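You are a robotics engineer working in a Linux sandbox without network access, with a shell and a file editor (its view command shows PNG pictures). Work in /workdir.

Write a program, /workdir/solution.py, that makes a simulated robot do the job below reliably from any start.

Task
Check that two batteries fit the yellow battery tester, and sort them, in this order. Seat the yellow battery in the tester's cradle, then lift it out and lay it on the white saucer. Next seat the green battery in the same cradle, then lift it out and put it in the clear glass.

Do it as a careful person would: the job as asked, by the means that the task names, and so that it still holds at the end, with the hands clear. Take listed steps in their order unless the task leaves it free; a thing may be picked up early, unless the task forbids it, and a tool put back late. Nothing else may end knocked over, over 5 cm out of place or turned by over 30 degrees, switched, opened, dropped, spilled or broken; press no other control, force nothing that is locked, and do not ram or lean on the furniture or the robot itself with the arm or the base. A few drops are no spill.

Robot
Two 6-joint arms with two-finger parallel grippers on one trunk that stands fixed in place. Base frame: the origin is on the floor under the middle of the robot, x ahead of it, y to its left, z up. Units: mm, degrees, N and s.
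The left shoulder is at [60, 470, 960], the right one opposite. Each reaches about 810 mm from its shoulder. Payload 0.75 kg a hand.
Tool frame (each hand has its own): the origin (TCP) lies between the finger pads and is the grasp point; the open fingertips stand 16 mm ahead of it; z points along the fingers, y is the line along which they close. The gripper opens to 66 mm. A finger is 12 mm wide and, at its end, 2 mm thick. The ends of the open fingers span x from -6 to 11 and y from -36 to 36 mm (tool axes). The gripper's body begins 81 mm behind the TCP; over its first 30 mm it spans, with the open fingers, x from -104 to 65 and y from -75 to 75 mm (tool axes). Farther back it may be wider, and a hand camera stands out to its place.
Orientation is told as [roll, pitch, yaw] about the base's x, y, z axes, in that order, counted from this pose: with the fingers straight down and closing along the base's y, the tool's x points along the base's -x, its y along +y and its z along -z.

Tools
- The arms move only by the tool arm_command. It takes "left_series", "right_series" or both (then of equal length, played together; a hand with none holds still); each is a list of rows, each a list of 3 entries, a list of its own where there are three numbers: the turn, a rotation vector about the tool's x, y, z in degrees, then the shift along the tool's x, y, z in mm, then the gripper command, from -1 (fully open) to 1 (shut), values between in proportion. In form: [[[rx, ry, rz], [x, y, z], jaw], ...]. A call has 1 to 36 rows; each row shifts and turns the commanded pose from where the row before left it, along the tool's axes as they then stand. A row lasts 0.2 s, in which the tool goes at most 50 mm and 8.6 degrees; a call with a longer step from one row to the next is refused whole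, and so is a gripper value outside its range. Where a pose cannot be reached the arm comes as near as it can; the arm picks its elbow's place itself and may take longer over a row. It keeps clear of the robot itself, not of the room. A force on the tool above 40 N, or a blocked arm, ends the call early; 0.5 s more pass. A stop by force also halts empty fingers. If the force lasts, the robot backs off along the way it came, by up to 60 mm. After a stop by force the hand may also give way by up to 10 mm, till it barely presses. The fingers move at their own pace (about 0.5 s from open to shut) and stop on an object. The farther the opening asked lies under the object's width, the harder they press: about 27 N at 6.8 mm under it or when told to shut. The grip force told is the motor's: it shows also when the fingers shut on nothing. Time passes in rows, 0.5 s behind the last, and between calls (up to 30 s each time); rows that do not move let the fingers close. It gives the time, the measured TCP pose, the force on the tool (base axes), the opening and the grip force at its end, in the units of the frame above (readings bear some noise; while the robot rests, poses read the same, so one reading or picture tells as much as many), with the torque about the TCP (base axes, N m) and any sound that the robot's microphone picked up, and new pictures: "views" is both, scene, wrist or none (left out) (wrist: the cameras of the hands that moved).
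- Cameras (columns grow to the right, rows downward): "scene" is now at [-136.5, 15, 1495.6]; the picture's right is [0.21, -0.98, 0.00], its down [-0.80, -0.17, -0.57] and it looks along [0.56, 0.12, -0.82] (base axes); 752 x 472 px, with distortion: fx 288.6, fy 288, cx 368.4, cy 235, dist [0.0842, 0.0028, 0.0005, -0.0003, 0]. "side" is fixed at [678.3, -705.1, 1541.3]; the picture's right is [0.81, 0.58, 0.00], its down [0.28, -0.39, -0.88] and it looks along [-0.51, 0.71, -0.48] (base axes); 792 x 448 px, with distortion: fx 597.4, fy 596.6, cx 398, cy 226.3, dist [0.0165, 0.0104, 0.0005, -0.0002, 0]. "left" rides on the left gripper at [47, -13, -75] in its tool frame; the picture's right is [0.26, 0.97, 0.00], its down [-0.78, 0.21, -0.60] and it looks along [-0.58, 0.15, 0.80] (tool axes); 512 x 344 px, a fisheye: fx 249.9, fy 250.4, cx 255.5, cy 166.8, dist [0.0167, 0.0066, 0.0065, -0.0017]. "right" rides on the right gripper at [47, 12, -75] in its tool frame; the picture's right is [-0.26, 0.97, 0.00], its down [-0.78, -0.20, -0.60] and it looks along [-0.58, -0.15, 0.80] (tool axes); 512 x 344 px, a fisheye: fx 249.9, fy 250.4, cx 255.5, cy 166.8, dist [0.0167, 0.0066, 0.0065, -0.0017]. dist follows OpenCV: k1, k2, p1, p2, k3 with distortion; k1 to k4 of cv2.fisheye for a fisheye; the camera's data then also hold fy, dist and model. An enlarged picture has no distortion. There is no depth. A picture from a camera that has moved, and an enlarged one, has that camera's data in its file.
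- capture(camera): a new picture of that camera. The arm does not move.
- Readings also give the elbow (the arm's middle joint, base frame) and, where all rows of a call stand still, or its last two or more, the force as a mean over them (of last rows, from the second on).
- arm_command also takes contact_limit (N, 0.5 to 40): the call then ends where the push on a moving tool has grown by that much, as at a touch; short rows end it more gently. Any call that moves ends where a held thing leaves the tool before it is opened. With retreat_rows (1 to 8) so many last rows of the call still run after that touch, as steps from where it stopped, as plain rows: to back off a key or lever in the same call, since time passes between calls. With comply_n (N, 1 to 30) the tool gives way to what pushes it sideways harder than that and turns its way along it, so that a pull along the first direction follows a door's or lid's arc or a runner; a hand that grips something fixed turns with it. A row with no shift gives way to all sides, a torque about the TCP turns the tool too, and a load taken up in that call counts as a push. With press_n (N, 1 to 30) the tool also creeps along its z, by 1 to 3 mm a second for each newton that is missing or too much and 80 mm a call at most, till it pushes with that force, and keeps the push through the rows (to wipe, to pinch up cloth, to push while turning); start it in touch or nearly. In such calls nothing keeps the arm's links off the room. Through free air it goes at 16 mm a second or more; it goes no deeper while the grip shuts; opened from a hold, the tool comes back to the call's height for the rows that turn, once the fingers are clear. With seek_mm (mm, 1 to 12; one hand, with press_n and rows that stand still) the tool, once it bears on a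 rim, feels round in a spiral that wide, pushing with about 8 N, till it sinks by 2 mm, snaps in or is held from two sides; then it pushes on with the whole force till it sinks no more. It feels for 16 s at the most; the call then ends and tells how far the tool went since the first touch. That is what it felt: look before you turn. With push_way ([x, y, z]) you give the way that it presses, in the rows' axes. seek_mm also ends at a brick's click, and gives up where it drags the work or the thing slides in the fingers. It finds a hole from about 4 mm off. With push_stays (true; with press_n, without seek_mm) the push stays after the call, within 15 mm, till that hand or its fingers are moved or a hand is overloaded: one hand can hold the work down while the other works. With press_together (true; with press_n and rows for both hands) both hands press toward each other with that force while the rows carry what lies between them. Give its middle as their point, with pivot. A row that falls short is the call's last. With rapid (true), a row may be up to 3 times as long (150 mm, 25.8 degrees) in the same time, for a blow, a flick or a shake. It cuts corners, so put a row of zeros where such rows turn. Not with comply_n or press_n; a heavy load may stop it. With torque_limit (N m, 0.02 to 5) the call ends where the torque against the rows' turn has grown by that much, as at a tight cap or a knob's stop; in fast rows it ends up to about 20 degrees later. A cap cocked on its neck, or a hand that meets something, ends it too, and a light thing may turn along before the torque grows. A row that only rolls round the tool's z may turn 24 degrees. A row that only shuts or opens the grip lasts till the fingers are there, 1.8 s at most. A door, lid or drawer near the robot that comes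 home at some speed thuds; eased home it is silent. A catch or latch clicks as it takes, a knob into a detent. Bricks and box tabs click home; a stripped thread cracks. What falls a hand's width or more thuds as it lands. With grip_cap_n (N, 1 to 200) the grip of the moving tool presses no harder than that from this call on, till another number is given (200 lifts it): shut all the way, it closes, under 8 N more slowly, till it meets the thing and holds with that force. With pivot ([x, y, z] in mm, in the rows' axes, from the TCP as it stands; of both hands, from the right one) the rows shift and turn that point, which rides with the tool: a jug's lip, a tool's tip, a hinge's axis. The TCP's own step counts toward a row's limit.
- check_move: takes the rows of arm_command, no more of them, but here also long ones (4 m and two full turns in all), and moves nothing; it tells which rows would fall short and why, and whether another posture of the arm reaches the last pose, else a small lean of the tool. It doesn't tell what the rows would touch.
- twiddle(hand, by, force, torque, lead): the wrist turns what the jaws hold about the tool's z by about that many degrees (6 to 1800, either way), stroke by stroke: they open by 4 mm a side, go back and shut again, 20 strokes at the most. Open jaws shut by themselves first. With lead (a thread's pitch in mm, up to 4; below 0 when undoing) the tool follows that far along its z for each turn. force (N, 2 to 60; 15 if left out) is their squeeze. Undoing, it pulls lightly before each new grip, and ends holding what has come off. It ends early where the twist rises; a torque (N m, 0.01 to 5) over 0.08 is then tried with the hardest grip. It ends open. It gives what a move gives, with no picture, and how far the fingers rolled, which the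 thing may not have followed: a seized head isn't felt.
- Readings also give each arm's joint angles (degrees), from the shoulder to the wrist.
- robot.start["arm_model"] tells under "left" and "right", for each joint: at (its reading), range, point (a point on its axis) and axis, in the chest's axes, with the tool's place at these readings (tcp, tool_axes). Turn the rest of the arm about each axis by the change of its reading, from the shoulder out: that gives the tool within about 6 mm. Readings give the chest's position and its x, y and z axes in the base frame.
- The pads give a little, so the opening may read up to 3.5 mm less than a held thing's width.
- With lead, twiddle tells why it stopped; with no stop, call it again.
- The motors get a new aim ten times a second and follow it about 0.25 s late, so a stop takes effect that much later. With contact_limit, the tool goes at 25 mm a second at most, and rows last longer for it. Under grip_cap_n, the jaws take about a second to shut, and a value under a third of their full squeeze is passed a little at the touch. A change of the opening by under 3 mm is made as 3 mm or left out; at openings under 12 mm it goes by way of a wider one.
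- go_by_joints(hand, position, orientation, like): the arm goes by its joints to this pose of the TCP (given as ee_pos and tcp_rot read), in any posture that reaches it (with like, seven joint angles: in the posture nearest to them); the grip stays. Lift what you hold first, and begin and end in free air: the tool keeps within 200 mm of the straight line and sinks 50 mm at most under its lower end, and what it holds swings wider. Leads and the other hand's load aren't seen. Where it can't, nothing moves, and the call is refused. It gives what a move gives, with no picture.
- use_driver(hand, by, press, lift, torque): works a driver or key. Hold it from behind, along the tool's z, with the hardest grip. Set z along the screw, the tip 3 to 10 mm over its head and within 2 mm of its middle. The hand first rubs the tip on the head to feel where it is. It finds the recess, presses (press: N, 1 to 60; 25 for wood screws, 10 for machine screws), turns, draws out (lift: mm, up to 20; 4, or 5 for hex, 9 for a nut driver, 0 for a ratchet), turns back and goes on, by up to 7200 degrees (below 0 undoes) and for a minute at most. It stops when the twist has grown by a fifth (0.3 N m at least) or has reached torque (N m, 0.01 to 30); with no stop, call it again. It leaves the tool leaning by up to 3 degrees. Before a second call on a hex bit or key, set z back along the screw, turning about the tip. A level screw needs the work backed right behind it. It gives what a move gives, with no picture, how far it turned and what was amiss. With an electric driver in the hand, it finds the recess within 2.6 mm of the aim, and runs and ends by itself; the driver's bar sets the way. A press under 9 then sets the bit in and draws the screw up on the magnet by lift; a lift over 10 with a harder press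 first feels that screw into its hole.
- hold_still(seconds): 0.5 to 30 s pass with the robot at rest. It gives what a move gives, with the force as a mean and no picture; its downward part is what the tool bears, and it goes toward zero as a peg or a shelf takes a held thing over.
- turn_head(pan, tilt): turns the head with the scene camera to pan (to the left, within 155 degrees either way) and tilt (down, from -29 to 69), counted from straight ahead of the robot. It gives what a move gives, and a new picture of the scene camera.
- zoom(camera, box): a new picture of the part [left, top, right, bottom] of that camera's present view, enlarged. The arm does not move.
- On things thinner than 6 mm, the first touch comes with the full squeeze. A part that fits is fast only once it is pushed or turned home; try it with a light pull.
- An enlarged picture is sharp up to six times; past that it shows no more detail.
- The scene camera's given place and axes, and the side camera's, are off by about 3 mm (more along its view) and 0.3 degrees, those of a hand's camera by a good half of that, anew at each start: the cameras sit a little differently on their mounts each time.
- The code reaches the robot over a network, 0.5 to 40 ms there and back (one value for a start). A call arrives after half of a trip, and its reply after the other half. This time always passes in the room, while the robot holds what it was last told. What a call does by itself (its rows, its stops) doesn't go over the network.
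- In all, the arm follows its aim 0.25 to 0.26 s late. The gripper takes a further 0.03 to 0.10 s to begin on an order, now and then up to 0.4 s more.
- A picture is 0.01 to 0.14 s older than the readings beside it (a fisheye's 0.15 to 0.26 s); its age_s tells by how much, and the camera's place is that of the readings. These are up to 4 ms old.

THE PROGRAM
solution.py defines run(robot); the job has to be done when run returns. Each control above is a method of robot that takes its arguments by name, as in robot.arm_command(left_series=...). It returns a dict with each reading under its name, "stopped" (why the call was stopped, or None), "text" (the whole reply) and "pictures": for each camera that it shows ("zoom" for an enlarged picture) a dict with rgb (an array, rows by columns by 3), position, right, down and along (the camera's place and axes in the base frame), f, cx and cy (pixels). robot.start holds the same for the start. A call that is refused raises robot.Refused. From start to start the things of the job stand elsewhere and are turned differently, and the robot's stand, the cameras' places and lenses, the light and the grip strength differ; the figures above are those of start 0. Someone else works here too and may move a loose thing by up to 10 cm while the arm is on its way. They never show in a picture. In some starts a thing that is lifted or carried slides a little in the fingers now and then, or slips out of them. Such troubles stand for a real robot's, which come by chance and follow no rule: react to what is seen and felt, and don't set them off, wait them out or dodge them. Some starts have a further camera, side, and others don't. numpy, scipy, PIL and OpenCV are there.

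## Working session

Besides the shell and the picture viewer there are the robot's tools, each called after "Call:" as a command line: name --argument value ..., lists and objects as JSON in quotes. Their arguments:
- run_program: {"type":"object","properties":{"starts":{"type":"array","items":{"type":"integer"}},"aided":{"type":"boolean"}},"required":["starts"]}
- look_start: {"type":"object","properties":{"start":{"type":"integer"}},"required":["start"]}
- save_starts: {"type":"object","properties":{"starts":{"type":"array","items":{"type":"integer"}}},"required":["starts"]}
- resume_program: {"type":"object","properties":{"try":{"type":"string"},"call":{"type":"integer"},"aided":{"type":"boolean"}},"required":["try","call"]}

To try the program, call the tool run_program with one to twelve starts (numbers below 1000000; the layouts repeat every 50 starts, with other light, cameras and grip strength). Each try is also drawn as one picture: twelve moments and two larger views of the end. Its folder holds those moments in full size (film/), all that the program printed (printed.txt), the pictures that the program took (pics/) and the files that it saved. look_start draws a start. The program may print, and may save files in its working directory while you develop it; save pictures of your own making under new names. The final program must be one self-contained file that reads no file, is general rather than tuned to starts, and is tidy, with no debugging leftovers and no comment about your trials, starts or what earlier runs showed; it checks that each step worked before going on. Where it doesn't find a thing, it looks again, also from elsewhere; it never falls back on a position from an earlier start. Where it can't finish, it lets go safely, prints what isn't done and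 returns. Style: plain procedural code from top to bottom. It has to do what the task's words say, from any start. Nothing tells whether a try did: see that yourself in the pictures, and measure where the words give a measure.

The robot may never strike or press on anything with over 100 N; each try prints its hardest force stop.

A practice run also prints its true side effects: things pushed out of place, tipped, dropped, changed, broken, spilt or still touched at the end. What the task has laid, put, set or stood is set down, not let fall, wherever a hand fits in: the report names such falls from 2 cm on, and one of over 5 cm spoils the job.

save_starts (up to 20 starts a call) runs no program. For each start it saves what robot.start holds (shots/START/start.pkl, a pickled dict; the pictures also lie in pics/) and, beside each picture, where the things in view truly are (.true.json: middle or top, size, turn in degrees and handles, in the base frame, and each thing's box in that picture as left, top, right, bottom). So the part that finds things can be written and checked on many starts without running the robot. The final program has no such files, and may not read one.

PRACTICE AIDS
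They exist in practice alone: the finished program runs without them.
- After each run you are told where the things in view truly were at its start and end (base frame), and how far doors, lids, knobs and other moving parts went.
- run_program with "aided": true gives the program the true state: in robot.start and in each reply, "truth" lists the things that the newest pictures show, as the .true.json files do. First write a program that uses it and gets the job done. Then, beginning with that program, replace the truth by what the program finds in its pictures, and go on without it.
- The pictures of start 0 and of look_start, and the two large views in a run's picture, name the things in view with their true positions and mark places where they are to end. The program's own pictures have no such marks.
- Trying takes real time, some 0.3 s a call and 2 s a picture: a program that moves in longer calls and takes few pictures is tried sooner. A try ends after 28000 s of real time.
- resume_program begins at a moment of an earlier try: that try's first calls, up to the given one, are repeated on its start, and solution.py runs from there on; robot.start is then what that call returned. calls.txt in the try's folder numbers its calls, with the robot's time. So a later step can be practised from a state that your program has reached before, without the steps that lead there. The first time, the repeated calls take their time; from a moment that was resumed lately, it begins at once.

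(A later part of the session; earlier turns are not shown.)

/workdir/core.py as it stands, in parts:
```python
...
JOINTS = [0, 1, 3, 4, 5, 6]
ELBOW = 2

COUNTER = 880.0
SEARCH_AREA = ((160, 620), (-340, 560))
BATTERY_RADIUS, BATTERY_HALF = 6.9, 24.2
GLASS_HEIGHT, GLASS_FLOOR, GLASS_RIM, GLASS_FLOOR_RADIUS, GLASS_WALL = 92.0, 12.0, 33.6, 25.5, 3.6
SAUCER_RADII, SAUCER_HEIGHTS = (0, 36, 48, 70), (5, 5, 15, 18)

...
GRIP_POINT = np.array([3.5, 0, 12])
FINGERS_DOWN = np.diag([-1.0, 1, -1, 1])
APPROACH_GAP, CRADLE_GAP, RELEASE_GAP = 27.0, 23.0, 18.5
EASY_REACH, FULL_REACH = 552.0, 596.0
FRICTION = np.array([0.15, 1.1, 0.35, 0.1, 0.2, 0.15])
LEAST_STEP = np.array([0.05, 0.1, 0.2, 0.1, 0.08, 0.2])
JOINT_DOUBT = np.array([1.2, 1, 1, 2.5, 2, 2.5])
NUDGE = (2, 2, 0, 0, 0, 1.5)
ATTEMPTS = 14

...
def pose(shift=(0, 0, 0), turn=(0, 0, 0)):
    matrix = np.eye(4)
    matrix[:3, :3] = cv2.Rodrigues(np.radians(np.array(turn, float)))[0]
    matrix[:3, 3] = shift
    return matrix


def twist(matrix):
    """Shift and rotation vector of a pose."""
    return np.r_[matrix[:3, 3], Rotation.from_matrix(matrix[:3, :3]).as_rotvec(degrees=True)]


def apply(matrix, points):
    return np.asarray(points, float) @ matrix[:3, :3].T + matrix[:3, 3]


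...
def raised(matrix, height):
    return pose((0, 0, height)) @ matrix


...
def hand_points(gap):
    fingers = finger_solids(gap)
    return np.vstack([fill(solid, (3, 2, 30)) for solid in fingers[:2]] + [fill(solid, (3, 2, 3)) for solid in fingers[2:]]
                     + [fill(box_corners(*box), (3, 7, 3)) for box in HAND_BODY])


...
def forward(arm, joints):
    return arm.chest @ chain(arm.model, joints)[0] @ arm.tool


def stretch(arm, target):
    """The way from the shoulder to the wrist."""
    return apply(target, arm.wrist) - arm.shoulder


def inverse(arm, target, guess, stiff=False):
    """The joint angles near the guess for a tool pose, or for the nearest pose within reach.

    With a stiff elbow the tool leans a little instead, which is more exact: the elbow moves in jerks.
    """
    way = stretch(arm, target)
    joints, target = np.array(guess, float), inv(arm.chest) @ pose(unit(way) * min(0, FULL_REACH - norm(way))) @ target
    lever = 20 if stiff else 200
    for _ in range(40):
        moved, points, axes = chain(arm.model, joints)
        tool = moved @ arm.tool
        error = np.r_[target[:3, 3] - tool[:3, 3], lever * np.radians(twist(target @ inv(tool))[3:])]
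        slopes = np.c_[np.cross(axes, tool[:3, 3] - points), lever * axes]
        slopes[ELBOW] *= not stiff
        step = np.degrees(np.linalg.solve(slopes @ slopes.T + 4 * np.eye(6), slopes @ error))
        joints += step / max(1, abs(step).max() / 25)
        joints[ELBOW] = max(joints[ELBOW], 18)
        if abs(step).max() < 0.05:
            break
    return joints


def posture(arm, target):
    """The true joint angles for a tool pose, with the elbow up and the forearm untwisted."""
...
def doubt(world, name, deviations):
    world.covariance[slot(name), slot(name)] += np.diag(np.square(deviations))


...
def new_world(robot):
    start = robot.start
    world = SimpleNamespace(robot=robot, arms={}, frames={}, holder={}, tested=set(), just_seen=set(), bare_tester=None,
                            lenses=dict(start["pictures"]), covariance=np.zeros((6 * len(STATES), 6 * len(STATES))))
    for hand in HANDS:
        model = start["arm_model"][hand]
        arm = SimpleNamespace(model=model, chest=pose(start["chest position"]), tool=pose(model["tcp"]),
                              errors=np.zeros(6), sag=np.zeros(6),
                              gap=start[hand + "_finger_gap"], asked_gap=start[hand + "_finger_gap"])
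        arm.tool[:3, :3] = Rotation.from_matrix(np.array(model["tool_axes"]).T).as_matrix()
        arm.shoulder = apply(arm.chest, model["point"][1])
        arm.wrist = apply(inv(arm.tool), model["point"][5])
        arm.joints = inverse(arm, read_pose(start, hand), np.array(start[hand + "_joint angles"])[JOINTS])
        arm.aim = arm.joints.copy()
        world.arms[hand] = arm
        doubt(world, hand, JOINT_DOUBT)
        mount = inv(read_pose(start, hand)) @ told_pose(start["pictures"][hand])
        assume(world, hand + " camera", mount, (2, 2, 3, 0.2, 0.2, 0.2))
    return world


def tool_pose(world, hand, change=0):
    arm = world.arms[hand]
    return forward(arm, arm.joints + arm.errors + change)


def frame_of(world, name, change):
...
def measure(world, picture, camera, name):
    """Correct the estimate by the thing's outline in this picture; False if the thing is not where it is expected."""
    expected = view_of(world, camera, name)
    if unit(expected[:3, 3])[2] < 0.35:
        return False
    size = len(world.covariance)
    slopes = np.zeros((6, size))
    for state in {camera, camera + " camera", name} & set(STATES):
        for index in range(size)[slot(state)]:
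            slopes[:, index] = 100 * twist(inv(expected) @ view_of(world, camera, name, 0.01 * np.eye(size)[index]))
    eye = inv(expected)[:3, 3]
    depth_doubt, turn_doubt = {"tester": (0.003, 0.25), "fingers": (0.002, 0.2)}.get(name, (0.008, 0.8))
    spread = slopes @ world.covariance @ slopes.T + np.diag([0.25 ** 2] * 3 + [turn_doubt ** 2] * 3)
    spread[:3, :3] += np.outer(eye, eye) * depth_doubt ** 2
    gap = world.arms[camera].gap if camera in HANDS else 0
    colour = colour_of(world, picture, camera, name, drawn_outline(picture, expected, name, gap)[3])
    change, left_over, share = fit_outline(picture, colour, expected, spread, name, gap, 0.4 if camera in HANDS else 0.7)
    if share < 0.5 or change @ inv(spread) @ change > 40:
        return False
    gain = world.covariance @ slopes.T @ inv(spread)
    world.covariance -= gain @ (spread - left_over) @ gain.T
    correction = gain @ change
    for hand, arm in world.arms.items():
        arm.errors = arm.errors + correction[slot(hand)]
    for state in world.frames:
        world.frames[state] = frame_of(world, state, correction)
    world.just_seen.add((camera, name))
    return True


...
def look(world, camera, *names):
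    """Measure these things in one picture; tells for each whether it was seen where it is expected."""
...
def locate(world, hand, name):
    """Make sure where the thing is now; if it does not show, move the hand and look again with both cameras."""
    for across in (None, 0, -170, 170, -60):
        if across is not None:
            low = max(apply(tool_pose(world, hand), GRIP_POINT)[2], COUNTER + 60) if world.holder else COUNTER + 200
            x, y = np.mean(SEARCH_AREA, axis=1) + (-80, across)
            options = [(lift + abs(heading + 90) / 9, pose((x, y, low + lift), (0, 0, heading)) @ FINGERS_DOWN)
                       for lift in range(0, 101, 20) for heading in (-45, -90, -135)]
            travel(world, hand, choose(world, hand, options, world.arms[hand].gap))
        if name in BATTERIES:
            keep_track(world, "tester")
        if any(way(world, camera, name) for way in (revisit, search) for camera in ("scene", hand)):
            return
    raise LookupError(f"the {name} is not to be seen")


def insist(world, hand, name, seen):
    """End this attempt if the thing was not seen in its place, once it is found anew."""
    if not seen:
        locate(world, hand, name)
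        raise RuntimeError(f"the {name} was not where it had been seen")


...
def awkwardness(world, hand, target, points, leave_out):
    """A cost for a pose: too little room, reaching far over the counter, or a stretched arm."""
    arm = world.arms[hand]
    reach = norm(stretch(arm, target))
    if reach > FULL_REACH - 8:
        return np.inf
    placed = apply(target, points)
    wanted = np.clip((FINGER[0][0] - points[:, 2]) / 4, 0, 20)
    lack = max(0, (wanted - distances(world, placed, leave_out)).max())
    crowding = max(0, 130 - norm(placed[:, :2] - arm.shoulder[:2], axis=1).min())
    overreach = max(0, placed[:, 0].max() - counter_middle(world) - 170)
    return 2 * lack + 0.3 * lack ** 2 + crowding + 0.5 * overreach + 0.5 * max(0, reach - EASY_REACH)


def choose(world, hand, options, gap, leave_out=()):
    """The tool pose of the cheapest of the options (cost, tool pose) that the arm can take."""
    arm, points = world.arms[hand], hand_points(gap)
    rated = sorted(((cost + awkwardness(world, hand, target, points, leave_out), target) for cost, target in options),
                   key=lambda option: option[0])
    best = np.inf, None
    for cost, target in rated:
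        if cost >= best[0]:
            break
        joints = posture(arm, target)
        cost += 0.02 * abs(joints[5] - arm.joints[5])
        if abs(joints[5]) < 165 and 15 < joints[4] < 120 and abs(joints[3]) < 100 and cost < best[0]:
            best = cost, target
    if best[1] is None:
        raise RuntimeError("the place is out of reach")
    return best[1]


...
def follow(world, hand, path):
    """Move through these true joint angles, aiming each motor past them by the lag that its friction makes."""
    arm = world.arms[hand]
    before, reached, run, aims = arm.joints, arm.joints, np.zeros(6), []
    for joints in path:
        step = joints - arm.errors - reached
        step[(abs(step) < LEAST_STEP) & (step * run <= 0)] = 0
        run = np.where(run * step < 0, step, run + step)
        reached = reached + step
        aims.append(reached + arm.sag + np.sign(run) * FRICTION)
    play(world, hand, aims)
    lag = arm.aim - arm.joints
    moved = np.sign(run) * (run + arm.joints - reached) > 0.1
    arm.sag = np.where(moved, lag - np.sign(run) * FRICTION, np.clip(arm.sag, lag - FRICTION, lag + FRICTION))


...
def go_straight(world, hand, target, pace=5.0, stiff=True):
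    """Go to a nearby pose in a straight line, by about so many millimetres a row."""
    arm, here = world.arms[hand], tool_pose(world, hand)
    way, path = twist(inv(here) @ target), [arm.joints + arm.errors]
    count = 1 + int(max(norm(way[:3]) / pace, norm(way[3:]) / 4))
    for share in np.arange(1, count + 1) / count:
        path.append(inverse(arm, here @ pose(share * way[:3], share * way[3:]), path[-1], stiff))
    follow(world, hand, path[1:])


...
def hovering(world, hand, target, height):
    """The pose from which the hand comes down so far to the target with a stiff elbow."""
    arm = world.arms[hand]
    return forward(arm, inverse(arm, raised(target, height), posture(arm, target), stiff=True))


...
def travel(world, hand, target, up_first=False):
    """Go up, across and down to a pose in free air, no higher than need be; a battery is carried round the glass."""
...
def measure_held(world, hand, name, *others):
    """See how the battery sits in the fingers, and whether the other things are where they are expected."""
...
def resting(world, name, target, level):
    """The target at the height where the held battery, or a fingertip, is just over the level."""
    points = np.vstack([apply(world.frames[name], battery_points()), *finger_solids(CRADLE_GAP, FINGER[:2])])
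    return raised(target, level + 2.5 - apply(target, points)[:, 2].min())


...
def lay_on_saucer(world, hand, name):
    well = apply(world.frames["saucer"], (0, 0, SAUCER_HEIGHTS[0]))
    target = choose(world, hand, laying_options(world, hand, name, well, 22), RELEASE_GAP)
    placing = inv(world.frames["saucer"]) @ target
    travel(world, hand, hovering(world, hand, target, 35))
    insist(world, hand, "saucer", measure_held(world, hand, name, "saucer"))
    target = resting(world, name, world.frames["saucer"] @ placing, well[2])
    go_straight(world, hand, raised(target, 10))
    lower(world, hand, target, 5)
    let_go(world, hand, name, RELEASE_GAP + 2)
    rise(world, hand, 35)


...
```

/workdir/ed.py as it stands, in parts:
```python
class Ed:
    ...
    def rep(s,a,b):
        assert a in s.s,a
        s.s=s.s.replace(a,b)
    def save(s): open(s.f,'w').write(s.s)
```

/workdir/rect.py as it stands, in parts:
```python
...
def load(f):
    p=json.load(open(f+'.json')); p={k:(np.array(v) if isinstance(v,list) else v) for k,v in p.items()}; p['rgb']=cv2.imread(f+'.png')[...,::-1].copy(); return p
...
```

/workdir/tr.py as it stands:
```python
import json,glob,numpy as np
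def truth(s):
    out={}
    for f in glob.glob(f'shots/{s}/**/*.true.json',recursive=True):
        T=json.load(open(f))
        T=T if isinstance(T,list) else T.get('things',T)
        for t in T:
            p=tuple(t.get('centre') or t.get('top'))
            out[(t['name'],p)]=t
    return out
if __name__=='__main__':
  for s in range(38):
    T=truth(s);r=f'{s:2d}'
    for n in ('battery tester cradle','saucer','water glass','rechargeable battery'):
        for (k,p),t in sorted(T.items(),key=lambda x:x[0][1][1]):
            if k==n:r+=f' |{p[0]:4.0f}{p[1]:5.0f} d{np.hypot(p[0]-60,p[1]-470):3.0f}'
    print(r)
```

View /workdir/v/a.png

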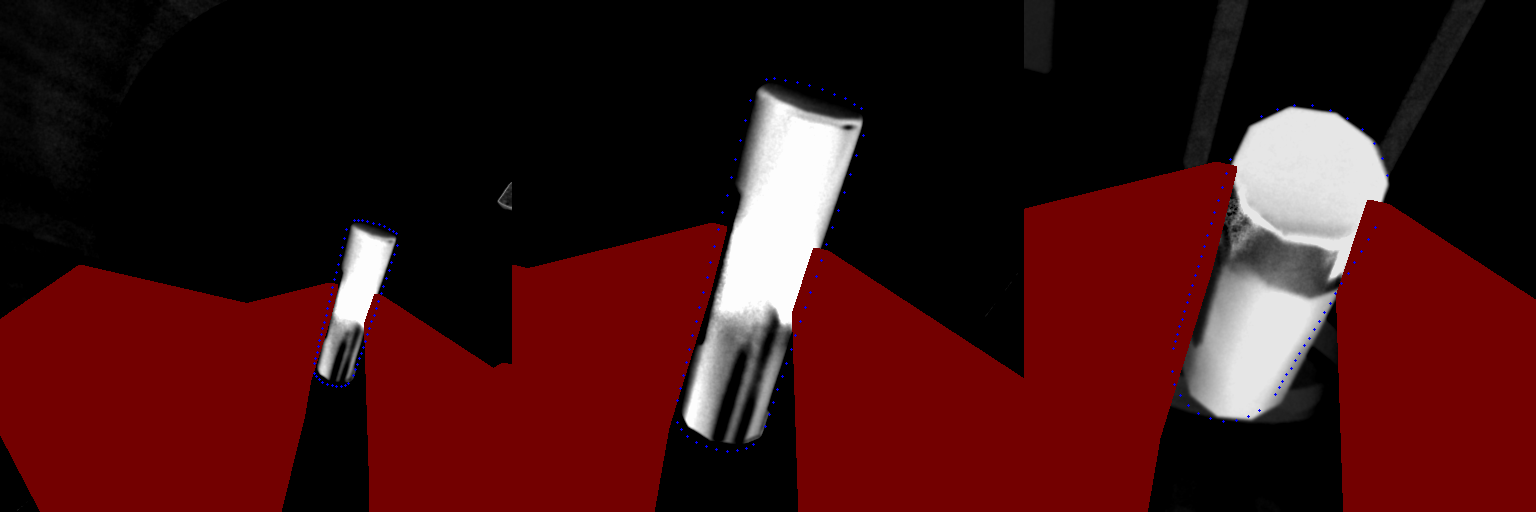

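```bash
cd /workdir && cat ed.py && sed -n 100,116p runs/016_start111/calls.txt | cut -c1-150 && cp core.py core_016.py && cat > e1.py <<'E'
from ed import Ed
e=Ed('core.py')
e.rep("ELBOW = 2\n","ELBOW, WRIST = 2, 4\n")
e.rep("EASY_REACH, FULL_REACH = 552.0, 596.0\n","EASY_REACH, FULL_REACH, WRIST_LIMIT = 552.0, 596.0, 120.0\n")
e.rep('''def inverse(arm, target, guess, stiff=False):
    """The joint angles near the guess for a tool pose, or for the nearest pose within reach.

    With a stiff elbow the tool leans a little instead, which is more exact: the elbow moves in jerks.
    """''','''def inverse(arm, target, guess, locked=()):
    """The joint angles near the guess for a tool pose, or for the nearest pose within reach.

    Locked joints keep their angles, and the tool leans instead.
    """''')
e.rep("lever = 20 if stiff else 200","lever = 20 if locked else 200")
e.rep("slopes[ELBOW] *= not stiff","slopes[list(locked)] = 0")
e.rep('''    for joints in path:
        step = joints - arm.errors - reached
''','''    for joints in path:
        excess = (np.arange(6) == WRIST) * np.maximum(joints - arm.errors - WRIST_LIMIT, 0)
        if excess.any():
            joints = inverse(arm, forward(arm, joints), joints - excess, [WRIST])
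        step = joints - arm.errors - reached
''')
e.rep('''    """Go to a nearby pose in a straight line, by about so many millimetres a row."""''','''    """Go to a nearby pose in a straight line, by about so many millimetres a row.

    With a stiff elbow this is more exact, as the elbow moves in jerks.
    """''')
e.rep("path[-1], stiff))","path[-1], [ELBOW] if stiff else []))")
e.rep("posture(arm, target), stiff=True))","posture(arm, target), [ELBOW]))")
e.rep("15 < joints[4] < 120","15 < joints[WRIST] < WRIST_LIMIT")
e.rep('''    for across in (None, 0, -170, 170, -60):
        if across is not None:
            low = max(apply(tool_pose(world, hand), GRIP_POINT)[2], COUNTER + 60) if world.holder else COUNTER + 200
            x, y = np.mean(SEARCH_AREA, axis=1) + (-80, across)
            options = [(lift + abs(heading + 90) / 9, pose((x, y, low + lift), (0, 0, heading)) @ FINGERS_DOWN)
                       for lift in range(0, 101, 20) for heading in (-45, -90, -135)]
            travel(world, hand, choose(world, hand, options, world.arms[hand].gap))
''','''    for lookout in (None, *LOOKOUTS):
        if lookout:
            *place, heading = lookout
            travel(world, hand, raised(pose(place, (0, 0, heading)), COUNTER) @ FINGERS_DOWN)
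''')
e.rep("SEARCH_AREA = ((160, 620), (-340, 560))\n","""SEARCH_AREA = ((160, 620), (-340, 560))
# Where the hand goes to look round: x, y, height over the counter and heading.
LOOKOUTS = ((310, 110, 200, -90), (310, 30, 140, -100), (330, 300, 190, -150), (310, 420, 170, -70))
""")
e.rep('''    depth_doubt, turn_doubt = {"tester": (0.003, 0.25), "fingers": (0.002, 0.2)}.get(name, (0.008, 0.8))
    spread = slopes @ world.covariance @ slopes.T + np.diag([0.25 ** 2] * 3 + [turn_doubt ** 2] * 3)
    spread[:3, :3] += np.outer(eye, eye) * depth_doubt ** 2
''','''    shift_noise, depth_noise, turn_noise = FIT_NOISE.get("held" if name in world.holder else name, FIT_NOISE["loose"])
    spread = slopes @ world.covariance @ slopes.T + np.diag([shift_noise ** 2] * 3 + [turn_noise ** 2] * 3)
    spread[:3, :3] += np.outer(eye, eye) * depth_noise ** 2
''')
e.rep("NUDGE = (2, 2, 0, 0, 0, 1.5)\n","""# How far a fitted outline may be off: in place, in depth (as a share of the distance) and in turn.
FIT_NOISE = {"tester": (0.25, 0.003, 0.25), "fingers": (0.25, 0.002, 0.2), "loose": (0.25, 0.008, 0.8), "held": (0.7, 0.03, 1.5)}
NUDGE = (2, 2, 0, 0, 0, 1.5)
""")
e.rep('''    insist(world, hand, "saucer", measure_held(world, hand, name, "saucer"))
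    target = resting(world, name, world.frames["saucer"] @ placing, well[2])
''','''    insist(world, hand, "saucer", look(world, hand, "saucer")[0])
    target = world.frames["saucer"] @ placing
''')
# retries prefer another pose
e.rep('''errors=np.zeros(6), sag=np.zeros(6),
''','''errors=np.zeros(6), sag=np.zeros(6), chosen=[], troublesome=[],
''')
e.rep('''    """A cost for a pose: too little room, reaching far over the counter, or a stretched arm."""''','''    """A cost for a pose: too little room, reaching far over the counter, a stretched arm, or mishaps in such a pose."""''')
e.rep('''    return 2 * lack + 0.3 * lack ** 2 + crowding + 0.5 * overreach + 0.5 * max(0, reach - EASY_REACH)''','''    mishaps = sum(norm(twist(inv(earlier) @ target)) < 20 for earlier in arm.troublesome)
    return (2 * lack + 0.3 * lack ** 2 + crowding + 0.5 * overreach + 0.5 * max(0, reach - EASY_REACH)
            + 15 * max(0, mishaps - 1))''')
e.rep('''        raise RuntimeError("the place is out of reach")
    return best[1]''','''        raise RuntimeError("the place is out of reach")
    arm.chosen = [best[1]]
    return best[1]''')
e.rep('''    arm = world.arms[hand]
    doubt(world, hand, JOINT_DOUBT / 5)
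''','''    arm = world.arms[hand]
    arm.troublesome += arm.chosen
    doubt(world, hand, JOINT_DOUBT / 5)
''')
e.save()
E
python e1.py && cat core.py dev.py > solution.py && python - <<'E'
import pickle,glob
from core import *
s=pickle.load(open(sorted(glob.glob('shots/*/start.pkl'))[0],'rb'))
w=new_world(SimpleNamespace(start=s));a=w.arms['left']
np.set_printoptions(precision=1,suppress=True)
for *p,h in LOOKOUTS:
    t=raised(pose(p,(0,0,h)),COUNTER)@FINGERS_DOWN
    c=t@w.frames['left camera']; g=c[:3,3]+c[:3,2]*(880-c[2,3])/c[2,2]
    print(p,posture(a,t),norm(stretch(a,t)),'looks at',g, apply(t,hand_points(30))[:,0].max())
E
python tr.py | head -42
```

```text
class Ed:
    def __init__(s,f): s.f=f; s.s=open(f).read()
    def sub(s,a,b,new):
        i=s.s.index(a); j=s.s.index(b,i) if b else len(s.s)
        s.s=s.s[:i]+new+s.s[j:]
    def rep(s,a,b):
        assert a in s.s,a
        s.s=s.s.replace(a,b)
    def save(s): open(s.f,'w').write(s.s)
100 123.5 s arm_command
101 125.2 s arm_command
102 127.6 s arm_command
103 127.6 s zoom
104 127.7 s zoom
105 129.7 s arm_command
106 129.7 s zoom
107 129.8 s zoom
108 129.8 s zoom
109 129.9 s zoom
110 129.9 s zoom
111 130.4 s zoom
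112 130.5 s zoom
113 130.5 s zoom
114 130.6 s zoom
115 130.6 s capture
116 134.6 s arm_command
[310, 110, 200] [ 55.2  16.5  64.1  -0.   99.4 -34.8] 542.4454156772604 looks at [348.7 -40.4 880. ] 388.0
[310, 30, 140] [ 60.4  31.6  51.6  -0.   96.9 -39.6] 568.7213669490542 looks at [318.2 -80.3 880. ] 389.24607922228927
[330, 300, 190] [  32.2   -7.7   96.8   -0.    90.8 -117.8] 444.5648239546055 looks at [224.3 196.5 880. ] 399.15767664977295
[310, 420, 170] [ 11.3 -19.7 112.1  -0.   87.6 -58.7] 385.8845541709611 looks at [385.  310.2 880. ] 394.24066900772226
 0 | 352  150 d433 | 412  -39 d619 | 331  260 d343 | 232  -56 d553 | 272  142 d391
 1 | 352  200 d398 | 423   34 d567 | 257  322 d246 | 262   15 d498 | 369  308 d349
 2 | 352  150 d433 | 319 -141 d664 | 406  290 d390 | 243    9 d496 | 241  183 d339
 3 | 352  150 d433 | 410  -90 d660 | 332  335 d304 | 259   34 d479 | 252  135 d386
 4 | 352  200 d398 | 295  -62 d582 | 319  375 d276 | 236  226 d301 | 293  266 d310
 5 | 352  200 d398 | 404  -67 d638 | 385  349 d347 | 420   82 d529 | 254  341 d233
 6 | 402  150 d468 | 406 -123 d687 | 491  314 d458 | 349   71 d493 | 321  349 d288
 7 | 352  150 d433 | 371 -110 d658 | 278  344 d252 | 226  105 d401 | 424  251 d425
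 8 | 352  200 d398 | 409   15 d573 | 366  314 d343 | 233  211 d311 | 294  224 d340
 9 | 352  100 d471 | 435 -126 d704 | 439  233 d447 | 227   25 d475 | 250  169 d356
10 | 352  200 d398 | 403  -84 d652 | 254  352 d227 | 244  238 d296 | 375  319 d349
11 | 402  100 d504 | 464  -95 d695 | 406  229 d422 | 350   60 d502 | 298  161 d390
12 | 352  200 d398 | 332  -31 d570 | 397  367 d352 | 238   91 d419 | 291  203 d353
13 | 352  150 d433 | 365  -52 d605 | 383  303 d364 | 247   66 d445 | 309  331 d285
14 | 352  200 d398 | 271  -62 d572 | 386  408 d332 | 397  114 d490 | 384  316 d359
15 | 352  150 d433 | 309 -115 d636 | 427  293 d407 | 296  119 d423 | 313  266 d325
16 | 402  100 d504 | 445  -49 d646 | 362  288 d353 | 289  -59 d576 | 287  122 d415
17 | 352  200 d398 | 422  -83 d661 | 422  319 d392 | 333   81 d475 | 235  370 d202
18 | 402  150 d468 | 439  -77 d665 | 444  317 d413 | 304  193 d369 | 270  270 d290
19 | 402  200 d436 | 427  -55 d641 | 480  384 d429 | 289  102 d433 | 300  270 d312
20 | 352  200 d398 | 400  -78 d645 | 385  352 d346 | 302  124 d422 | 270  335 d250
21 | 402  100 d504 | 361 -182 d718 | 446  248 d445 | 362   -8 d565 | 317  165 d399
22 | 352  150 d433 | 277 -146 d653 | 344  275 d345 | 298   43 d489 | 282  365 d246
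23 | 352  150 d433 | 292 -132 d645 | 446  339 d408 | 250   43 d467 | 329  377 d285
24 | 352  200 d398 | 370  -80 d631 | 441  351 d399 | 271  158 d377 | 260  369 d224
25 | 352  150 d433 | 428   -1 d598 | 439  260 d433 | 293   32 d496 | 319  256 d336
26 | 402  150 d468 | 459    6 d612 | 352  339 d320 | 297   55 d478 | 434  321 d403
27 | 402  100 d504 | 396 -195 d745 | 483  256 d474 | 281   74 d453 | 293  198 d358
28 | 352  200 d398 | 358  -73 d619 | 358  353 d320 | 281  141 d396 | 254  302 d257
29 | 402  200 d436 | 386  -84 d643 | 393  311 d369 | 321  131 d428 | 313  293 d309
30 | 402  150 d468 | 489  -44 d670 | 418  306 d394 | 313  -41 d570 | 325  237 d353
31 | 352  100 d471 | 358 -166 d702 | 408  257 d408 | 266   40 d477 | 285  309 d277
32 | 352  150 d433 | 370 -107 d655 | 408  340 d371 | 223   96 d408 | 227  268 d262
33 | 352  100 d471 | 343 -174 d703 | 309  218 d354 | 416   -3 d592 | 239   73 d435
34 | 402  100 d504 | 326 -133 d659 | 425  275 d414 | 383   14 d559 | 314  110 d441
35 | 352  150 d433 | 290 -118 d631 | 297  334 d273 | 229   81 d424 | 327  249 d347
36 | 352  150 d433 | 400 -110 d672 | 399  327 d368 | 307   15 d518 | 306  247 d332
37 | 402  150 d468 | 462 -122 d716 | 453  252 d449 | 324  179 d393 | 345  253 d358
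```

Call:
run_program --starts '[1122,313,1300,1403,1505,1610,1723,1824,1925,2026,2128,2229]'

```text
start 1122: the program ran to its end; ended at 178 s after 134 calls; force stops 0; side effects: none; picture: runs/017_start1122/film.png
truly, at the start (base frame, mm): rechargeable battery middle [298.0, 43.0, 887.0], turned -76.0 degrees; battery tester cradle top [352.0, 150.0, 898.0], turned 0.0 degrees; saucer middle [277.0, -146.0, 889.0], turned -4.0 degrees; rechargeable battery middle [282.0, 365.0, 887.0], turned -72.0 degrees; water glass middle [344.0, 275.0, 926.0], turned 115.0 degrees; encoder enter key middle [404.0, 443.0, 917.0], slid to -0.0 (shut 0.0, open 2.0); encoder nine key middle [427.0, 443.0, 917.0], slid to -0.0 (shut 0.0, open 2.0); encoder zero key middle [404.0, 468.0, 917.0], slid to -0.0 (shut 0.0, open 2.0); returned key card middle [278.0, 460.0, 880.0], turned -98.0 degrees; encoder eight key middle [427.0, 468.0, 917.0], slid to -0.0 (shut 0.0, open 2.0); encoder six key middle [450.0, 443.0, 917.0], slid to -0.0 (shut 0.0, open 2.0); battery test button middle [392.0, 150.0, 900.0], slid to -0.0 (shut 0.0, open 2.0); encoder clear key middle [404.0, 493.0, 917.0], slid to -0.0 (shut 0.0, open 2.0); battery tester middle [390.0, 150.0, 893.0], turned -90.0 degrees; encoder five key middle [450.0, 468.0, 917.0], slid to -0.0 (shut 0.0, open 2.0); encoder seven key middle [427.0, 493.0, 917.0], slid to -0.0 (shut 0.0, open 2.0)
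truly, at the end (base frame, mm): rechargeable battery middle [271.0, -135.0, 892.0], turned -160.0 degrees; battery tester cradle top [348.0, 150.0, 898.0], turned 0.0 degrees; saucer middle [277.0, -145.0, 889.0], turned -4.0 degrees; rechargeable battery middle [343.0, 275.0, 900.0], turned 113.0 degrees; water glass middle [344.0, 275.0, 926.0], turned 115.0 degrees; encoder enter key middle [404.0, 443.0, 917.0], slid to -0.0 (shut 0.0, open 2.0); encoder nine key middle [427.0, 443.0, 917.0], slid to -0.0 (shut 0.0, open 2.0); encoder zero key middle [404.0, 468.0, 917.0], slid to -0.0 (shut 0.0, open 2.0); encoder eight key middle [427.0, 468.0, 917.0], slid to -0.0 (shut 0.0, open 2.0); encoder six key middle [450.0, 443.0, 917.0], slid to -0.0 (shut 0.0, open 2.0); encoder clear key middle [404.0, 493.0, 917.0], slid to -0.0 (shut 0.0, open 2.0); returned key card middle [278.0, 460.0, 880.0], turned -98.0 degrees; encoder five key middle [450.0, 468.0, 917.0], slid to -0.0 (shut 0.0, open 2.0); encoder seven key middle [427.0, 493.0, 917.0], slid to -0.0 (shut 0.0, open 2.0); encoder three key middle [473.0, 443.0, 917.0], slid to -0.0 (shut 0.0, open 2.0); encoder four key middle [450.0, 493.0, 917.0], slid to -0.0 (shut 0.0, open 2.0)
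truly, parts that move: encoder enter key slides from 0 (shut) to 2 (open) mm: -0 at the start, -0 to -0 on the way, -0 at the end; encoder nine key slides from 0 (shut) to 2 (open) mm: -0 at the start, -0 to -0 on the way, -0 at the end; encoder zero key slides from 0 (shut) to 2 (open) mm: -0 at the start, -0 to -0 on the way, -0 at the end; encoder eight key slides from 0 (shut) to 2 (open) mm: -0 at the start, -0 to -0 on the way, -0 at the end; encoder six key slides from 0 (shut) to 2 (open) mm: -0 at the start, -0 to -0 on the way, -0 at the end; battery test button slides from 0 (shut) to 2 (open) mm: -0 at the start, -0 to -0 on the way, -0 at the end; encoder clear key slides from 0 (shut) to 2 (open) mm: -0 at the start, -0 to -0 on the way, -0 at the end; encoder five key slides from 0 (shut) to 2 (open) mm: -0 at the start, -0 to -0 on the way, -0 at the end
Done

start 313: the program ran to its end; ended at 165 s after 124 calls; force stops 0; side effects: none; picture: runs/017_start313/film.png
truly, at the start (base frame, mm): rechargeable battery middle [247.0, 66.0, 887.0], turned -36.0 degrees; battery tester cradle top [352.0, 150.0, 898.0], turned 0.0 degrees; saucer middle [365.0, -52.0, 889.0], turned -82.0 degrees; rechargeable battery middle [309.0, 331.0, 887.0], turned -81.0 degrees; water glass middle [383.0, 303.0, 926.0], turned 144.0 degrees; encoder enter key middle [404.0, 443.0, 917.0], slid to -0.0 (shut 0.0, open 2.0); encoder nine key middle [427.0, 443.0, 917.0], slid to -0.0 (shut 0.0, open 2.0); encoder zero key middle [404.0, 468.0, 917.0], slid to -0.0 (shut 0.0, open 2.0); returned key card middle [278.0, 460.0, 880.0], turned -98.0 degrees; battery test button middle [392.0, 150.0, 900.0], slid to -0.0 (shut 0.0, open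 2.0); encoder six key middle [450.0, 443.0, 917.0], slid to -0.0 (shut 0.0, open 2.0); encoder eight key middle [427.0, 468.0, 917.0], slid to -0.0 (shut 0.0, open 2.0); encoder clear key middle [404.0, 493.0, 917.0], slid to -0.0 (shut 0.0, open 2.0); battery tester middle [390.0, 150.0, 893.0], turned -90.0 degrees; encoder five key middle [450.0, 468.0, 917.0], slid to -0.0 (shut 0.0, open 2.0); encoder three key middle [473.0, 443.0, 917.0], slid to -0.0 (shut 0.0, open 2.0)
truly, at the end (base frame, mm): rechargeable battery middle [365.0, -53.0, 892.0], turned -151.0 degrees; battery tester cradle top [353.0, 150.0, 898.0], turned 1.0 degrees; saucer middle [365.0, -52.0, 889.0], turned -82.0 degrees; rechargeable battery middle [383.0, 302.0, 898.0], turned 119.0 degrees; water glass middle [383.0, 303.0, 926.0], turned 144.0 degrees; encoder enter key middle [404.0, 443.0, 917.0], slid to -0.0 (shut 0.0, open 2.0); encoder nine key middle [427.0, 443.0, 917.0], slid to -0.0 (shut 0.0, open 2.0); encoder zero key middle [404.0, 468.0, 917.0], slid to -0.0 (shut 0.0, open 2.0); encoder eight key middle [427.0, 468.0, 917.0], slid to -0.0 (shut 0.0, open 2.0); encoder six key middle [450.0, 443.0, 917.0], slid to -0.0 (shut 0.0, open 2.0); encoder clear key middle [404.0, 493.0, 917.0], slid to -0.0 (shut 0.0, open 2.0); returned key card middle [278.0, 460.0, 880.0], turned -98.0 degrees; encoder five key middle [450.0, 468.0, 917.0], slid to -0.0 (shut 0.0, open 2.0); encoder seven key middle [427.0, 493.0, 917.0], slid to -0.0 (shut 0.0, open 2.0); encoder three key middle [473.0, 443.0, 917.0], slid to -0.0 (shut 0.0, open 2.0); encoder four key middle [450.0, 493.0, 917.0], slid to -0.0 (shut 0.0, open 2.0)
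truly, parts that move: encoder enter key slides from 0 (shut) to 2 (open) mm: -0 at the start, -0 to -0 on the way, -0 at the end; encoder nine key slides from 0 (shut) to 2 (open) mm: -0 at the start, -0 to -0 on the way, -0 at the end; encoder zero key slides from 0 (shut) to 2 (open) mm: -0 at the start, -0 to -0 on the way, -0 at the end; battery test button slides from 0 (shut) to 2 (open) mm: -0 at the start, -0 to -0 on the way, -0 at the end; encoder six key slides from 0 (shut) to 2 (open) mm: -0 at the start, -0 to -0 on the way, -0 at the end; encoder eight key slides from 0 (shut) to 2 (open) mm: -0 at the start, -0 to -0 on the way, -0 at the end; encoder clear key slides from 0 (shut) to 2 (open) mm: -0 at the start, -0 to -0 on the way, -0 at the end; encoder five key slides from 0 (shut) to 2 (open) mm: -0 at the start, -0 to -0 on the way, -0 at the end
Done

start 1300: the program ran to its end; ended at 161 s after 122 calls; force stops 0; side effects: none; picture: runs/017_start1300/film.png
truly, at the start (base frame, mm): rechargeable battery middle [232.0, -56.0, 887.0], turned -42.0 degrees; battery tester cradle top [352.0, 150.0, 898.0], turned 0.0 degrees; saucer middle [412.0, -39.0, 889.0], turned 69.0 degrees; rechargeable battery middle [272.0, 142.0, 887.0], turned -64.0 degrees; water glass middle [331.0, 260.0, 926.0], turned -58.0 degrees; battery test button middle [392.0, 150.0, 900.0], slid to -0.0 (shut 0.0, open 2.0); battery tester middle [390.0, 150.0, 893.0], turned -90.0 degrees; encoder enter key middle [404.0, 443.0, 917.0], slid to -0.0 (shut 0.0, open 2.0); encoder nine key middle [427.0, 443.0, 917.0], slid to -0.0 (shut 0.0, open 2.0); encoder six key middle [450.0, 443.0, 917.0], slid to -0.0 (shut 0.0, open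 2.0); encoder zero key middle [404.0, 468.0, 917.0], slid to -0.0 (shut 0.0, open 2.0); returned key card middle [278.0, 460.0, 880.0], turned -98.0 degrees; encoder eight key middle [427.0, 468.0, 917.0], slid to -0.0 (shut 0.0, open 2.0); encoder three key middle [473.0, 443.0, 917.0], slid to -0.0 (shut 0.0, open 2.0); encoder five key middle [450.0, 468.0, 917.0], slid to -0.0 (shut 0.0, open 2.0); encoder clear key middle [404.0, 493.0, 917.0], slid to -0.0 (shut 0.0, open 2.0)
truly, at the end (base frame, mm): rechargeable battery middle [410.0, -37.0, 892.0], turned 28.0 degrees; battery tester cradle top [348.0, 149.0, 898.0], turned 2.0 degrees; saucer middle [412.0, -39.0, 889.0], turned 69.0 degrees; rechargeable battery middle [332.0, 261.0, 900.0], turned -63.0 degrees; water glass middle [331.0, 260.0, 926.0], turned -57.0 degrees; encoder enter key middle [404.0, 443.0, 917.0], slid to -0.0 (shut 0.0, open 2.0); encoder nine key middle [427.0, 443.0, 917.0], slid to -0.0 (shut 0.0, open 2.0); encoder zero key middle [404.0, 468.0, 917.0], slid to -0.0 (shut 0.0, open 2.0); encoder eight key middle [427.0, 468.0, 917.0], slid to -0.0 (shut 0.0, open 2.0); encoder six key middle [450.0, 443.0, 917.0], slid to -0.0 (shut 0.0, open 2.0); encoder clear key middle [404.0, 493.0, 917.0], slid to -0.0 (shut 0.0, open 2.0); returned key card middle [278.0, 460.0, 880.0], turned -98.0 degrees; encoder five key middle [450.0, 468.0, 917.0], slid to -0.0 (shut 0.0, open 2.0); encoder seven key middle [427.0, 493.0, 917.0], slid to -0.0 (shut 0.0, open 2.0); encoder three key middle [473.0, 443.0, 917.0], slid to -0.0 (shut 0.0, open 2.0); encoder four key middle [450.0, 493.0, 917.0], slid to -0.0 (shut 0.0, open 2.0)
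truly, parts that move: battery test button slides from 0 (shut) to 2 (open) mm: -0 at the start, -0 to -0 on the way, -0 at the end; encoder enter key slides from 0 (shut) to 2 (open) mm: -0 at the start, -0 to -0 on the way, -0 at the end; encoder nine key slides from 0 (shut) to 2 (open) mm: -0 at the start, -0 to -0 on the way, -0 at the end; encoder six key slides from 0 (shut) to 2 (open) mm: -0 at the start, -0 to -0 on the way, -0 at the end; encoder zero key slides from 0 (shut) to 2 (open) mm: -0 at the start, -0 to -0 on the way, -0 at the end; encoder eight key slides from 0 (shut) to 2 (open) mm: -0 at the start, -0 to -0 on the way, -0 at the end; encoder three key slides from 0 (shut) to 2 (open) mm: -0 at the start, -0 to -0 on the way, -0 at the end; encoder five key slides from 0 (shut) to 2 (open) mm: -0 at the start, -0 to -0 on the way, -0 at the end
Done

start 1403: the program ran to its end; ended at 155 s after 121 calls; force stops 0; side effects: none; picture: runs/017_start1403/film.png
truly, at the start (base frame, mm): rechargeable battery middle [259.0, 34.0, 887.0], turned -150.0 degrees; battery tester cradle top [352.0, 150.0, 898.0], turned 0.0 degrees; saucer middle [410.0, -90.0, 889.0], turned 178.0 degrees; rechargeable battery middle [252.0, 135.0, 887.0], turned -179.0 degrees; water glass middle [332.0, 335.0, 926.0], turned 92.0 degrees; encoder enter key middle [404.0, 443.0, 917.0], slid to -0.0 (shut 0.0, open 2.0); battery test button middle [392.0, 150.0, 900.0], slid to -0.0 (shut 0.0, open 2.0); encoder nine key middle [427.0, 443.0, 917.0], slid to -0.0 (shut 0.0, open 2.0); battery tester middle [390.0, 150.0, 893.0], turned -90.0 degrees; encoder zero key middle [404.0, 468.0, 917.0], slid to -0.0 (shut 0.0, open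 2.0); encoder six key middle [450.0, 443.0, 917.0], slid to -0.0 (shut 0.0, open 2.0); encoder eight key middle [427.0, 468.0, 917.0], slid to -0.0 (shut 0.0, open 2.0); returned key card middle [278.0, 460.0, 880.0], turned -98.0 degrees; encoder clear key middle [404.0, 493.0, 917.0], slid to -0.0 (shut 0.0, open 2.0); encoder three key middle [473.0, 443.0, 917.0], slid to -0.0 (shut 0.0, open 2.0); encoder five key middle [450.0, 468.0, 917.0], slid to -0.0 (shut 0.0, open 2.0)
truly, at the end (base frame, mm): rechargeable battery middle [407.0, -89.0, 892.0], turned -150.0 degrees; battery tester cradle top [355.0, 147.0, 898.0], turned 1.0 degrees; saucer middle [410.0, -90.0, 889.0], turned 178.0 degrees; rechargeable battery middle [332.0, 335.0, 899.0], turned -131.0 degrees; water glass middle [332.0, 335.0, 926.0], turned 92.0 degrees; encoder enter key middle [404.0, 443.0, 917.0], slid to -0.0 (shut 0.0, open 2.0); encoder nine key middle [427.0, 443.0, 917.0], slid to -0.0 (shut 0.0, open 2.0); encoder zero key middle [404.0, 468.0, 917.0], slid to -0.0 (shut 0.0, open 2.0); encoder eight key middle [427.0, 468.0, 917.0], slid to -0.0 (shut 0.0, open 2.0); encoder six key middle [450.0, 443.0, 917.0], slid to -0.0 (shut 0.0, open 2.0); encoder clear key middle [404.0, 493.0, 917.0], slid to -0.0 (shut 0.0, open 2.0); returned key card middle [278.0, 460.0, 880.0], turned -98.0 degrees; encoder five key middle [450.0, 468.0, 917.0], slid to -0.0 (shut 0.0, open 2.0); encoder seven key middle [427.0, 493.0, 917.0], slid to -0.0 (shut 0.0, open 2.0); encoder three key middle [473.0, 443.0, 917.0], slid to -0.0 (shut 0.0, open 2.0); encoder four key middle [450.0, 493.0, 917.0], slid to -0.0 (shut 0.0, open 2.0)
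truly, parts that move: encoder enter key slides from 0 (shut) to 2 (open) mm: -0 at the start, -0 to -0 on the way, -0 at the end; battery test button slides from 0 (shut) to 2 (open) mm: -0 at the start, -0 to -0 on the way, -0 at the end; encoder nine key slides from 0 (shut) to 2 (open) mm: -0 at the start, -0 to -0 on the way, -0 at the end; encoder zero key slides from 0 (shut) to 2 (open) mm: -0 at the start, -0 to -0 on the way, -0 at the end; encoder six key slides from 0 (shut) to 2 (open) mm: -0 at the start, -0 to -0 on the way, -0 at the end; encoder eight key slides from 0 (shut) to 2 (open) mm: -0 at the start, -0 to -0 on the way, -0 at the end; encoder clear key slides from 0 (shut) to 2 (open) mm: -0 at the start, -0 to -0 on the way, -0 at the end; encoder three key slides from 0 (shut) to 2 (open) mm: -0 at the start, -0 to -0 on the way, -0 at the end
Done

start 1505: the program ran to its end; ended at 28 s after 32 calls; force stops 0; side effects: none; picture: runs/017_start1505/film.png
truly, at the start (base frame, mm): rechargeable battery middle [420.0, 82.0, 887.0], turned 22.0 degrees; battery tester cradle top [352.0, 200.0, 898.0], turned 0.0 degrees; saucer middle [404.0, -67.0, 889.0], turned -54.0 degrees; rechargeable battery middle [254.0, 341.0, 887.0], turned -57.0 degrees; water glass middle [385.0, 349.0, 926.0], turned 117.0 degrees; encoder enter key middle [404.0, 493.0, 917.0], slid to -0.0 (shut 0.0, open 2.0); encoder nine key middle [427.0, 493.0, 917.0], slid to -0.0 (shut 0.0, open 2.0); encoder zero key middle [404.0, 518.0, 917.0], slid to -0.0 (shut 0.0, open 2.0); returned key card middle [278.0, 510.0, 880.0], turned -98.0 degrees; encoder eight key middle [427.0, 518.0, 917.0], slid to -0.0 (shut 0.0, open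 2.0); encoder six key middle [450.0, 493.0, 917.0], slid to -0.0 (shut 0.0, open 2.0); encoder clear key middle [404.0, 543.0, 917.0], slid to -0.0 (shut 0.0, open 2.0); encoder five key middle [450.0, 518.0, 917.0], slid to -0.0 (shut 0.0, open 2.0); encoder seven key middle [427.0, 543.0, 917.0], slid to -0.0 (shut 0.0, open 2.0); encoder three key middle [473.0, 493.0, 917.0], slid to -0.0 (shut 0.0, open 2.0); battery test button middle [392.0, 200.0, 900.0], slid to -0.0 (shut 0.0, open 2.0)
truly, at the end (base frame, mm): rechargeable battery middle [468.0, 46.0, 887.0], turned -33.0 degrees; battery tester cradle top [352.0, 200.0, 898.0], turned 0.0 degrees; saucer middle [404.0, -67.0, 889.0], turned -54.0 degrees; rechargeable battery middle [254.0, 341.0, 887.0], turned -57.0 degrees; water glass middle [385.0, 349.0, 926.0], turned 117.0 degrees; encoder enter key middle [404.0, 493.0, 917.0], slid to -0.0 (shut 0.0, open 2.0); encoder nine key middle [427.0, 493.0, 917.0], slid to -0.0 (shut 0.0, open 2.0); encoder zero key middle [404.0, 518.0, 917.0], slid to -0.0 (shut 0.0, open 2.0); battery test button middle [392.0, 200.0, 900.0], slid to -0.0 (shut 0.0, open 2.0); encoder six key middle [450.0, 493.0, 917.0], slid to -0.0 (shut 0.0, open 2.0); encoder eight key middle [427.0, 518.0, 917.0], slid to -0.0 (shut 0.0, open 2.0); battery tester middle [390.0, 200.0, 893.0], turned -90.0 degrees; returned key card middle [278.0, 510.0, 880.0], turned -98.0 degrees; encoder clear key middle [404.0, 543.0, 917.0], slid to -0.0 (shut 0.0, open 2.0); encoder three key middle [473.0, 493.0, 917.0], slid to -0.0 (shut 0.0, open 2.0); encoder five key middle [450.0, 518.0, 917.0], slid to -0.0 (shut 0.0, open 2.0)
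truly, parts that move: encoder enter key slides from 0 (shut) to 2 (open) mm: -0 at the start, -0 to -0 on the way, -0 at the end; encoder nine key slides from 0 (shut) to 2 (open) mm: -0 at the start, -0 to -0 on the way, -0 at the end; encoder zero key slides from 0 (shut) to 2 (open) mm: -0 at the start, -0 to -0 on the way, -0 at the end; encoder eight key slides from 0 (shut) to 2 (open) mm: -0 at the start, -0 to -0 on the way, -0 at the end; encoder six key slides from 0 (shut) to 2 (open) mm: -0 at the start, -0 to -0 on the way, -0 at the end; encoder clear key slides from 0 (shut) to 2 (open) mm: -0 at the start, -0 to -0 on the way, -0 at the end; encoder five key slides from 0 (shut) to 2 (open) mm: -0 at the start, -0 to -0 on the way, -0 at the end; encoder seven key slides from 0 (shut) to 2 (open) mm: -0 at the start, -0 to -0 on the way, -0 at the end
ing again: the place is out of reach
Trying again: the place is out of reach
Trying again: the place is out of reach
Trying again: the place is out of reach
Trying again: the place is out of reach
Trying again: the place is out of reach
Trying again: the place is out of reach
Trying again: the place is out of reach
Trying again: the place is out of reach
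Trying again: the place is out of reach
Not done: seating the yellow battery in the tester.
Not done: taking the yellow battery to the saucer.
Not done: seating the green battery in the tester.
Not done: taking the green battery to the glass.

start 1610: the program ran to its end; ended at 164 s after 123 calls; force stops 0; side effects: none; picture: runs/017_start1610/film.png
truly, at the start (base frame, mm): rechargeable battery middle [244.0, 238.0, 887.0], turned -22.0 degrees; battery tester cradle top [352.0, 200.0, 898.0], turned 0.0 degrees; saucer middle [403.0, -84.0, 889.0], turned 98.0 degrees; rechargeable battery middle [375.0, 319.0, 887.0], turned 28.0 degrees; water glass middle [254.0, 352.0, 926.0], turned 149.0 degrees; encoder enter key middle [404.0, 493.0, 917.0], slid to -0.0 (shut 0.0, open 2.0); encoder zero key middle [404.0, 518.0, 917.0], slid to -0.0 (shut 0.0, open 2.0); encoder nine key middle [427.0, 493.0, 917.0], slid to -0.0 (shut 0.0, open 2.0); encoder eight key middle [427.0, 518.0, 917.0], slid to -0.0 (shut 0.0, open 2.0); encoder clear key middle [404.0, 543.0, 917.0], slid to -0.0 (shut 0.0, open 2.0); encoder six key middle [450.0, 493.0, 917.0], slid to -0.0 (shut 0.0, open 2.0); encoder seven key middle [427.0, 543.0, 917.0], slid to -0.0 (shut 0.0, open 2.0); encoder five key middle [450.0, 518.0, 917.0], slid to -0.0 (shut 0.0, open 2.0); encoder three key middle [473.0, 493.0, 917.0], slid to -0.0 (shut 0.0, open 2.0); returned key card middle [278.0, 510.0, 880.0], turned -98.0 degrees; encoder four key middle [450.0, 543.0, 917.0], slid to -0.0 (shut 0.0, open 2.0)
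truly, at the end (base frame, mm): rechargeable battery middle [400.0, -84.0, 892.0], turned -150.0 degrees; battery tester cradle top [353.0, 200.0, 898.0], turned 1.0 degrees; saucer middle [403.0, -84.0, 889.0], turned 98.0 degrees; rechargeable battery middle [256.0, 351.0, 901.0], turned 110.0 degrees; water glass middle [254.0, 352.0, 926.0], turned 150.0 degrees; encoder enter key middle [404.0, 493.0, 917.0], slid to -0.0 (shut 0.0, open 2.0); encoder nine key middle [427.0, 493.0, 917.0], slid to -0.0 (shut 0.0, open 2.0); encoder zero key middle [404.0, 518.0, 917.0], slid to -0.0 (shut 0.0, open 2.0); battery test button middle [393.0, 200.0, 900.0], slid to -0.0 (shut 0.0, open 2.0); encoder six key middle [450.0, 493.0, 917.0], slid to -0.0 (shut 0.0, open 2.0); encoder eight key middle [427.0, 518.0, 917.0], slid to -0.0 (shut 0.0, open 2.0); battery tester middle [391.0, 200.0, 893.0], turned -89.0 degrees; returned key card middle [278.0, 510.0, 880.0], turned -98.0 degrees; encoder clear key middle [404.0, 543.0, 917.0], slid to -0.0 (shut 0.0, open 2.0); encoder three key middle [473.0, 493.0, 917.0], slid to -0.0 (shut 0.0, open 2.0); encoder five key middle [450.0, 518.0, 917.0], slid to -0.0 (shut 0.0, open 2.0)
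truly, parts that move: encoder enter key slides from 0 (shut) to 2 (open) mm: -0 at the start, -0 to -0 on the way, -0 at the end; encoder zero key slides from 0 (shut) to 2 (open) mm: -0 at the start, -0 to -0 on the way, -0 at the end; encoder nine key slides from 0 (shut) to 2 (open) mm: -0 at the start, -0 to -0 on the way, -0 at the end; encoder eight key slides from 0 (shut) to 2 (open) mm: -0 at the start, -0 to -0 on the way, -0 at the end; encoder clear key slides from 0 (shut) to 2 (open) mm: -0 at the start, -0 to -0 on the way, -0 at the end; encoder six key slides from 0 (shut) to 2 (open) mm: -0 at the start, -0 to -0 on the way, -0 at the end; encoder seven key slides from 0 (shut) to 2 (open) mm: -0 at the start, -0 to -0 on the way, -0 at the end; encoder five key slides from 0 (shut) to 2 (open) mm: -0 at the start, -0 to -0 on the way, -0 at the end
Trying again: the green battery has slid in the fingers
Done

start 1723: the program ran to its end; ended at 157 s after 124 calls; force stops 0; side effects: none; picture: runs/017_start1723/film.png
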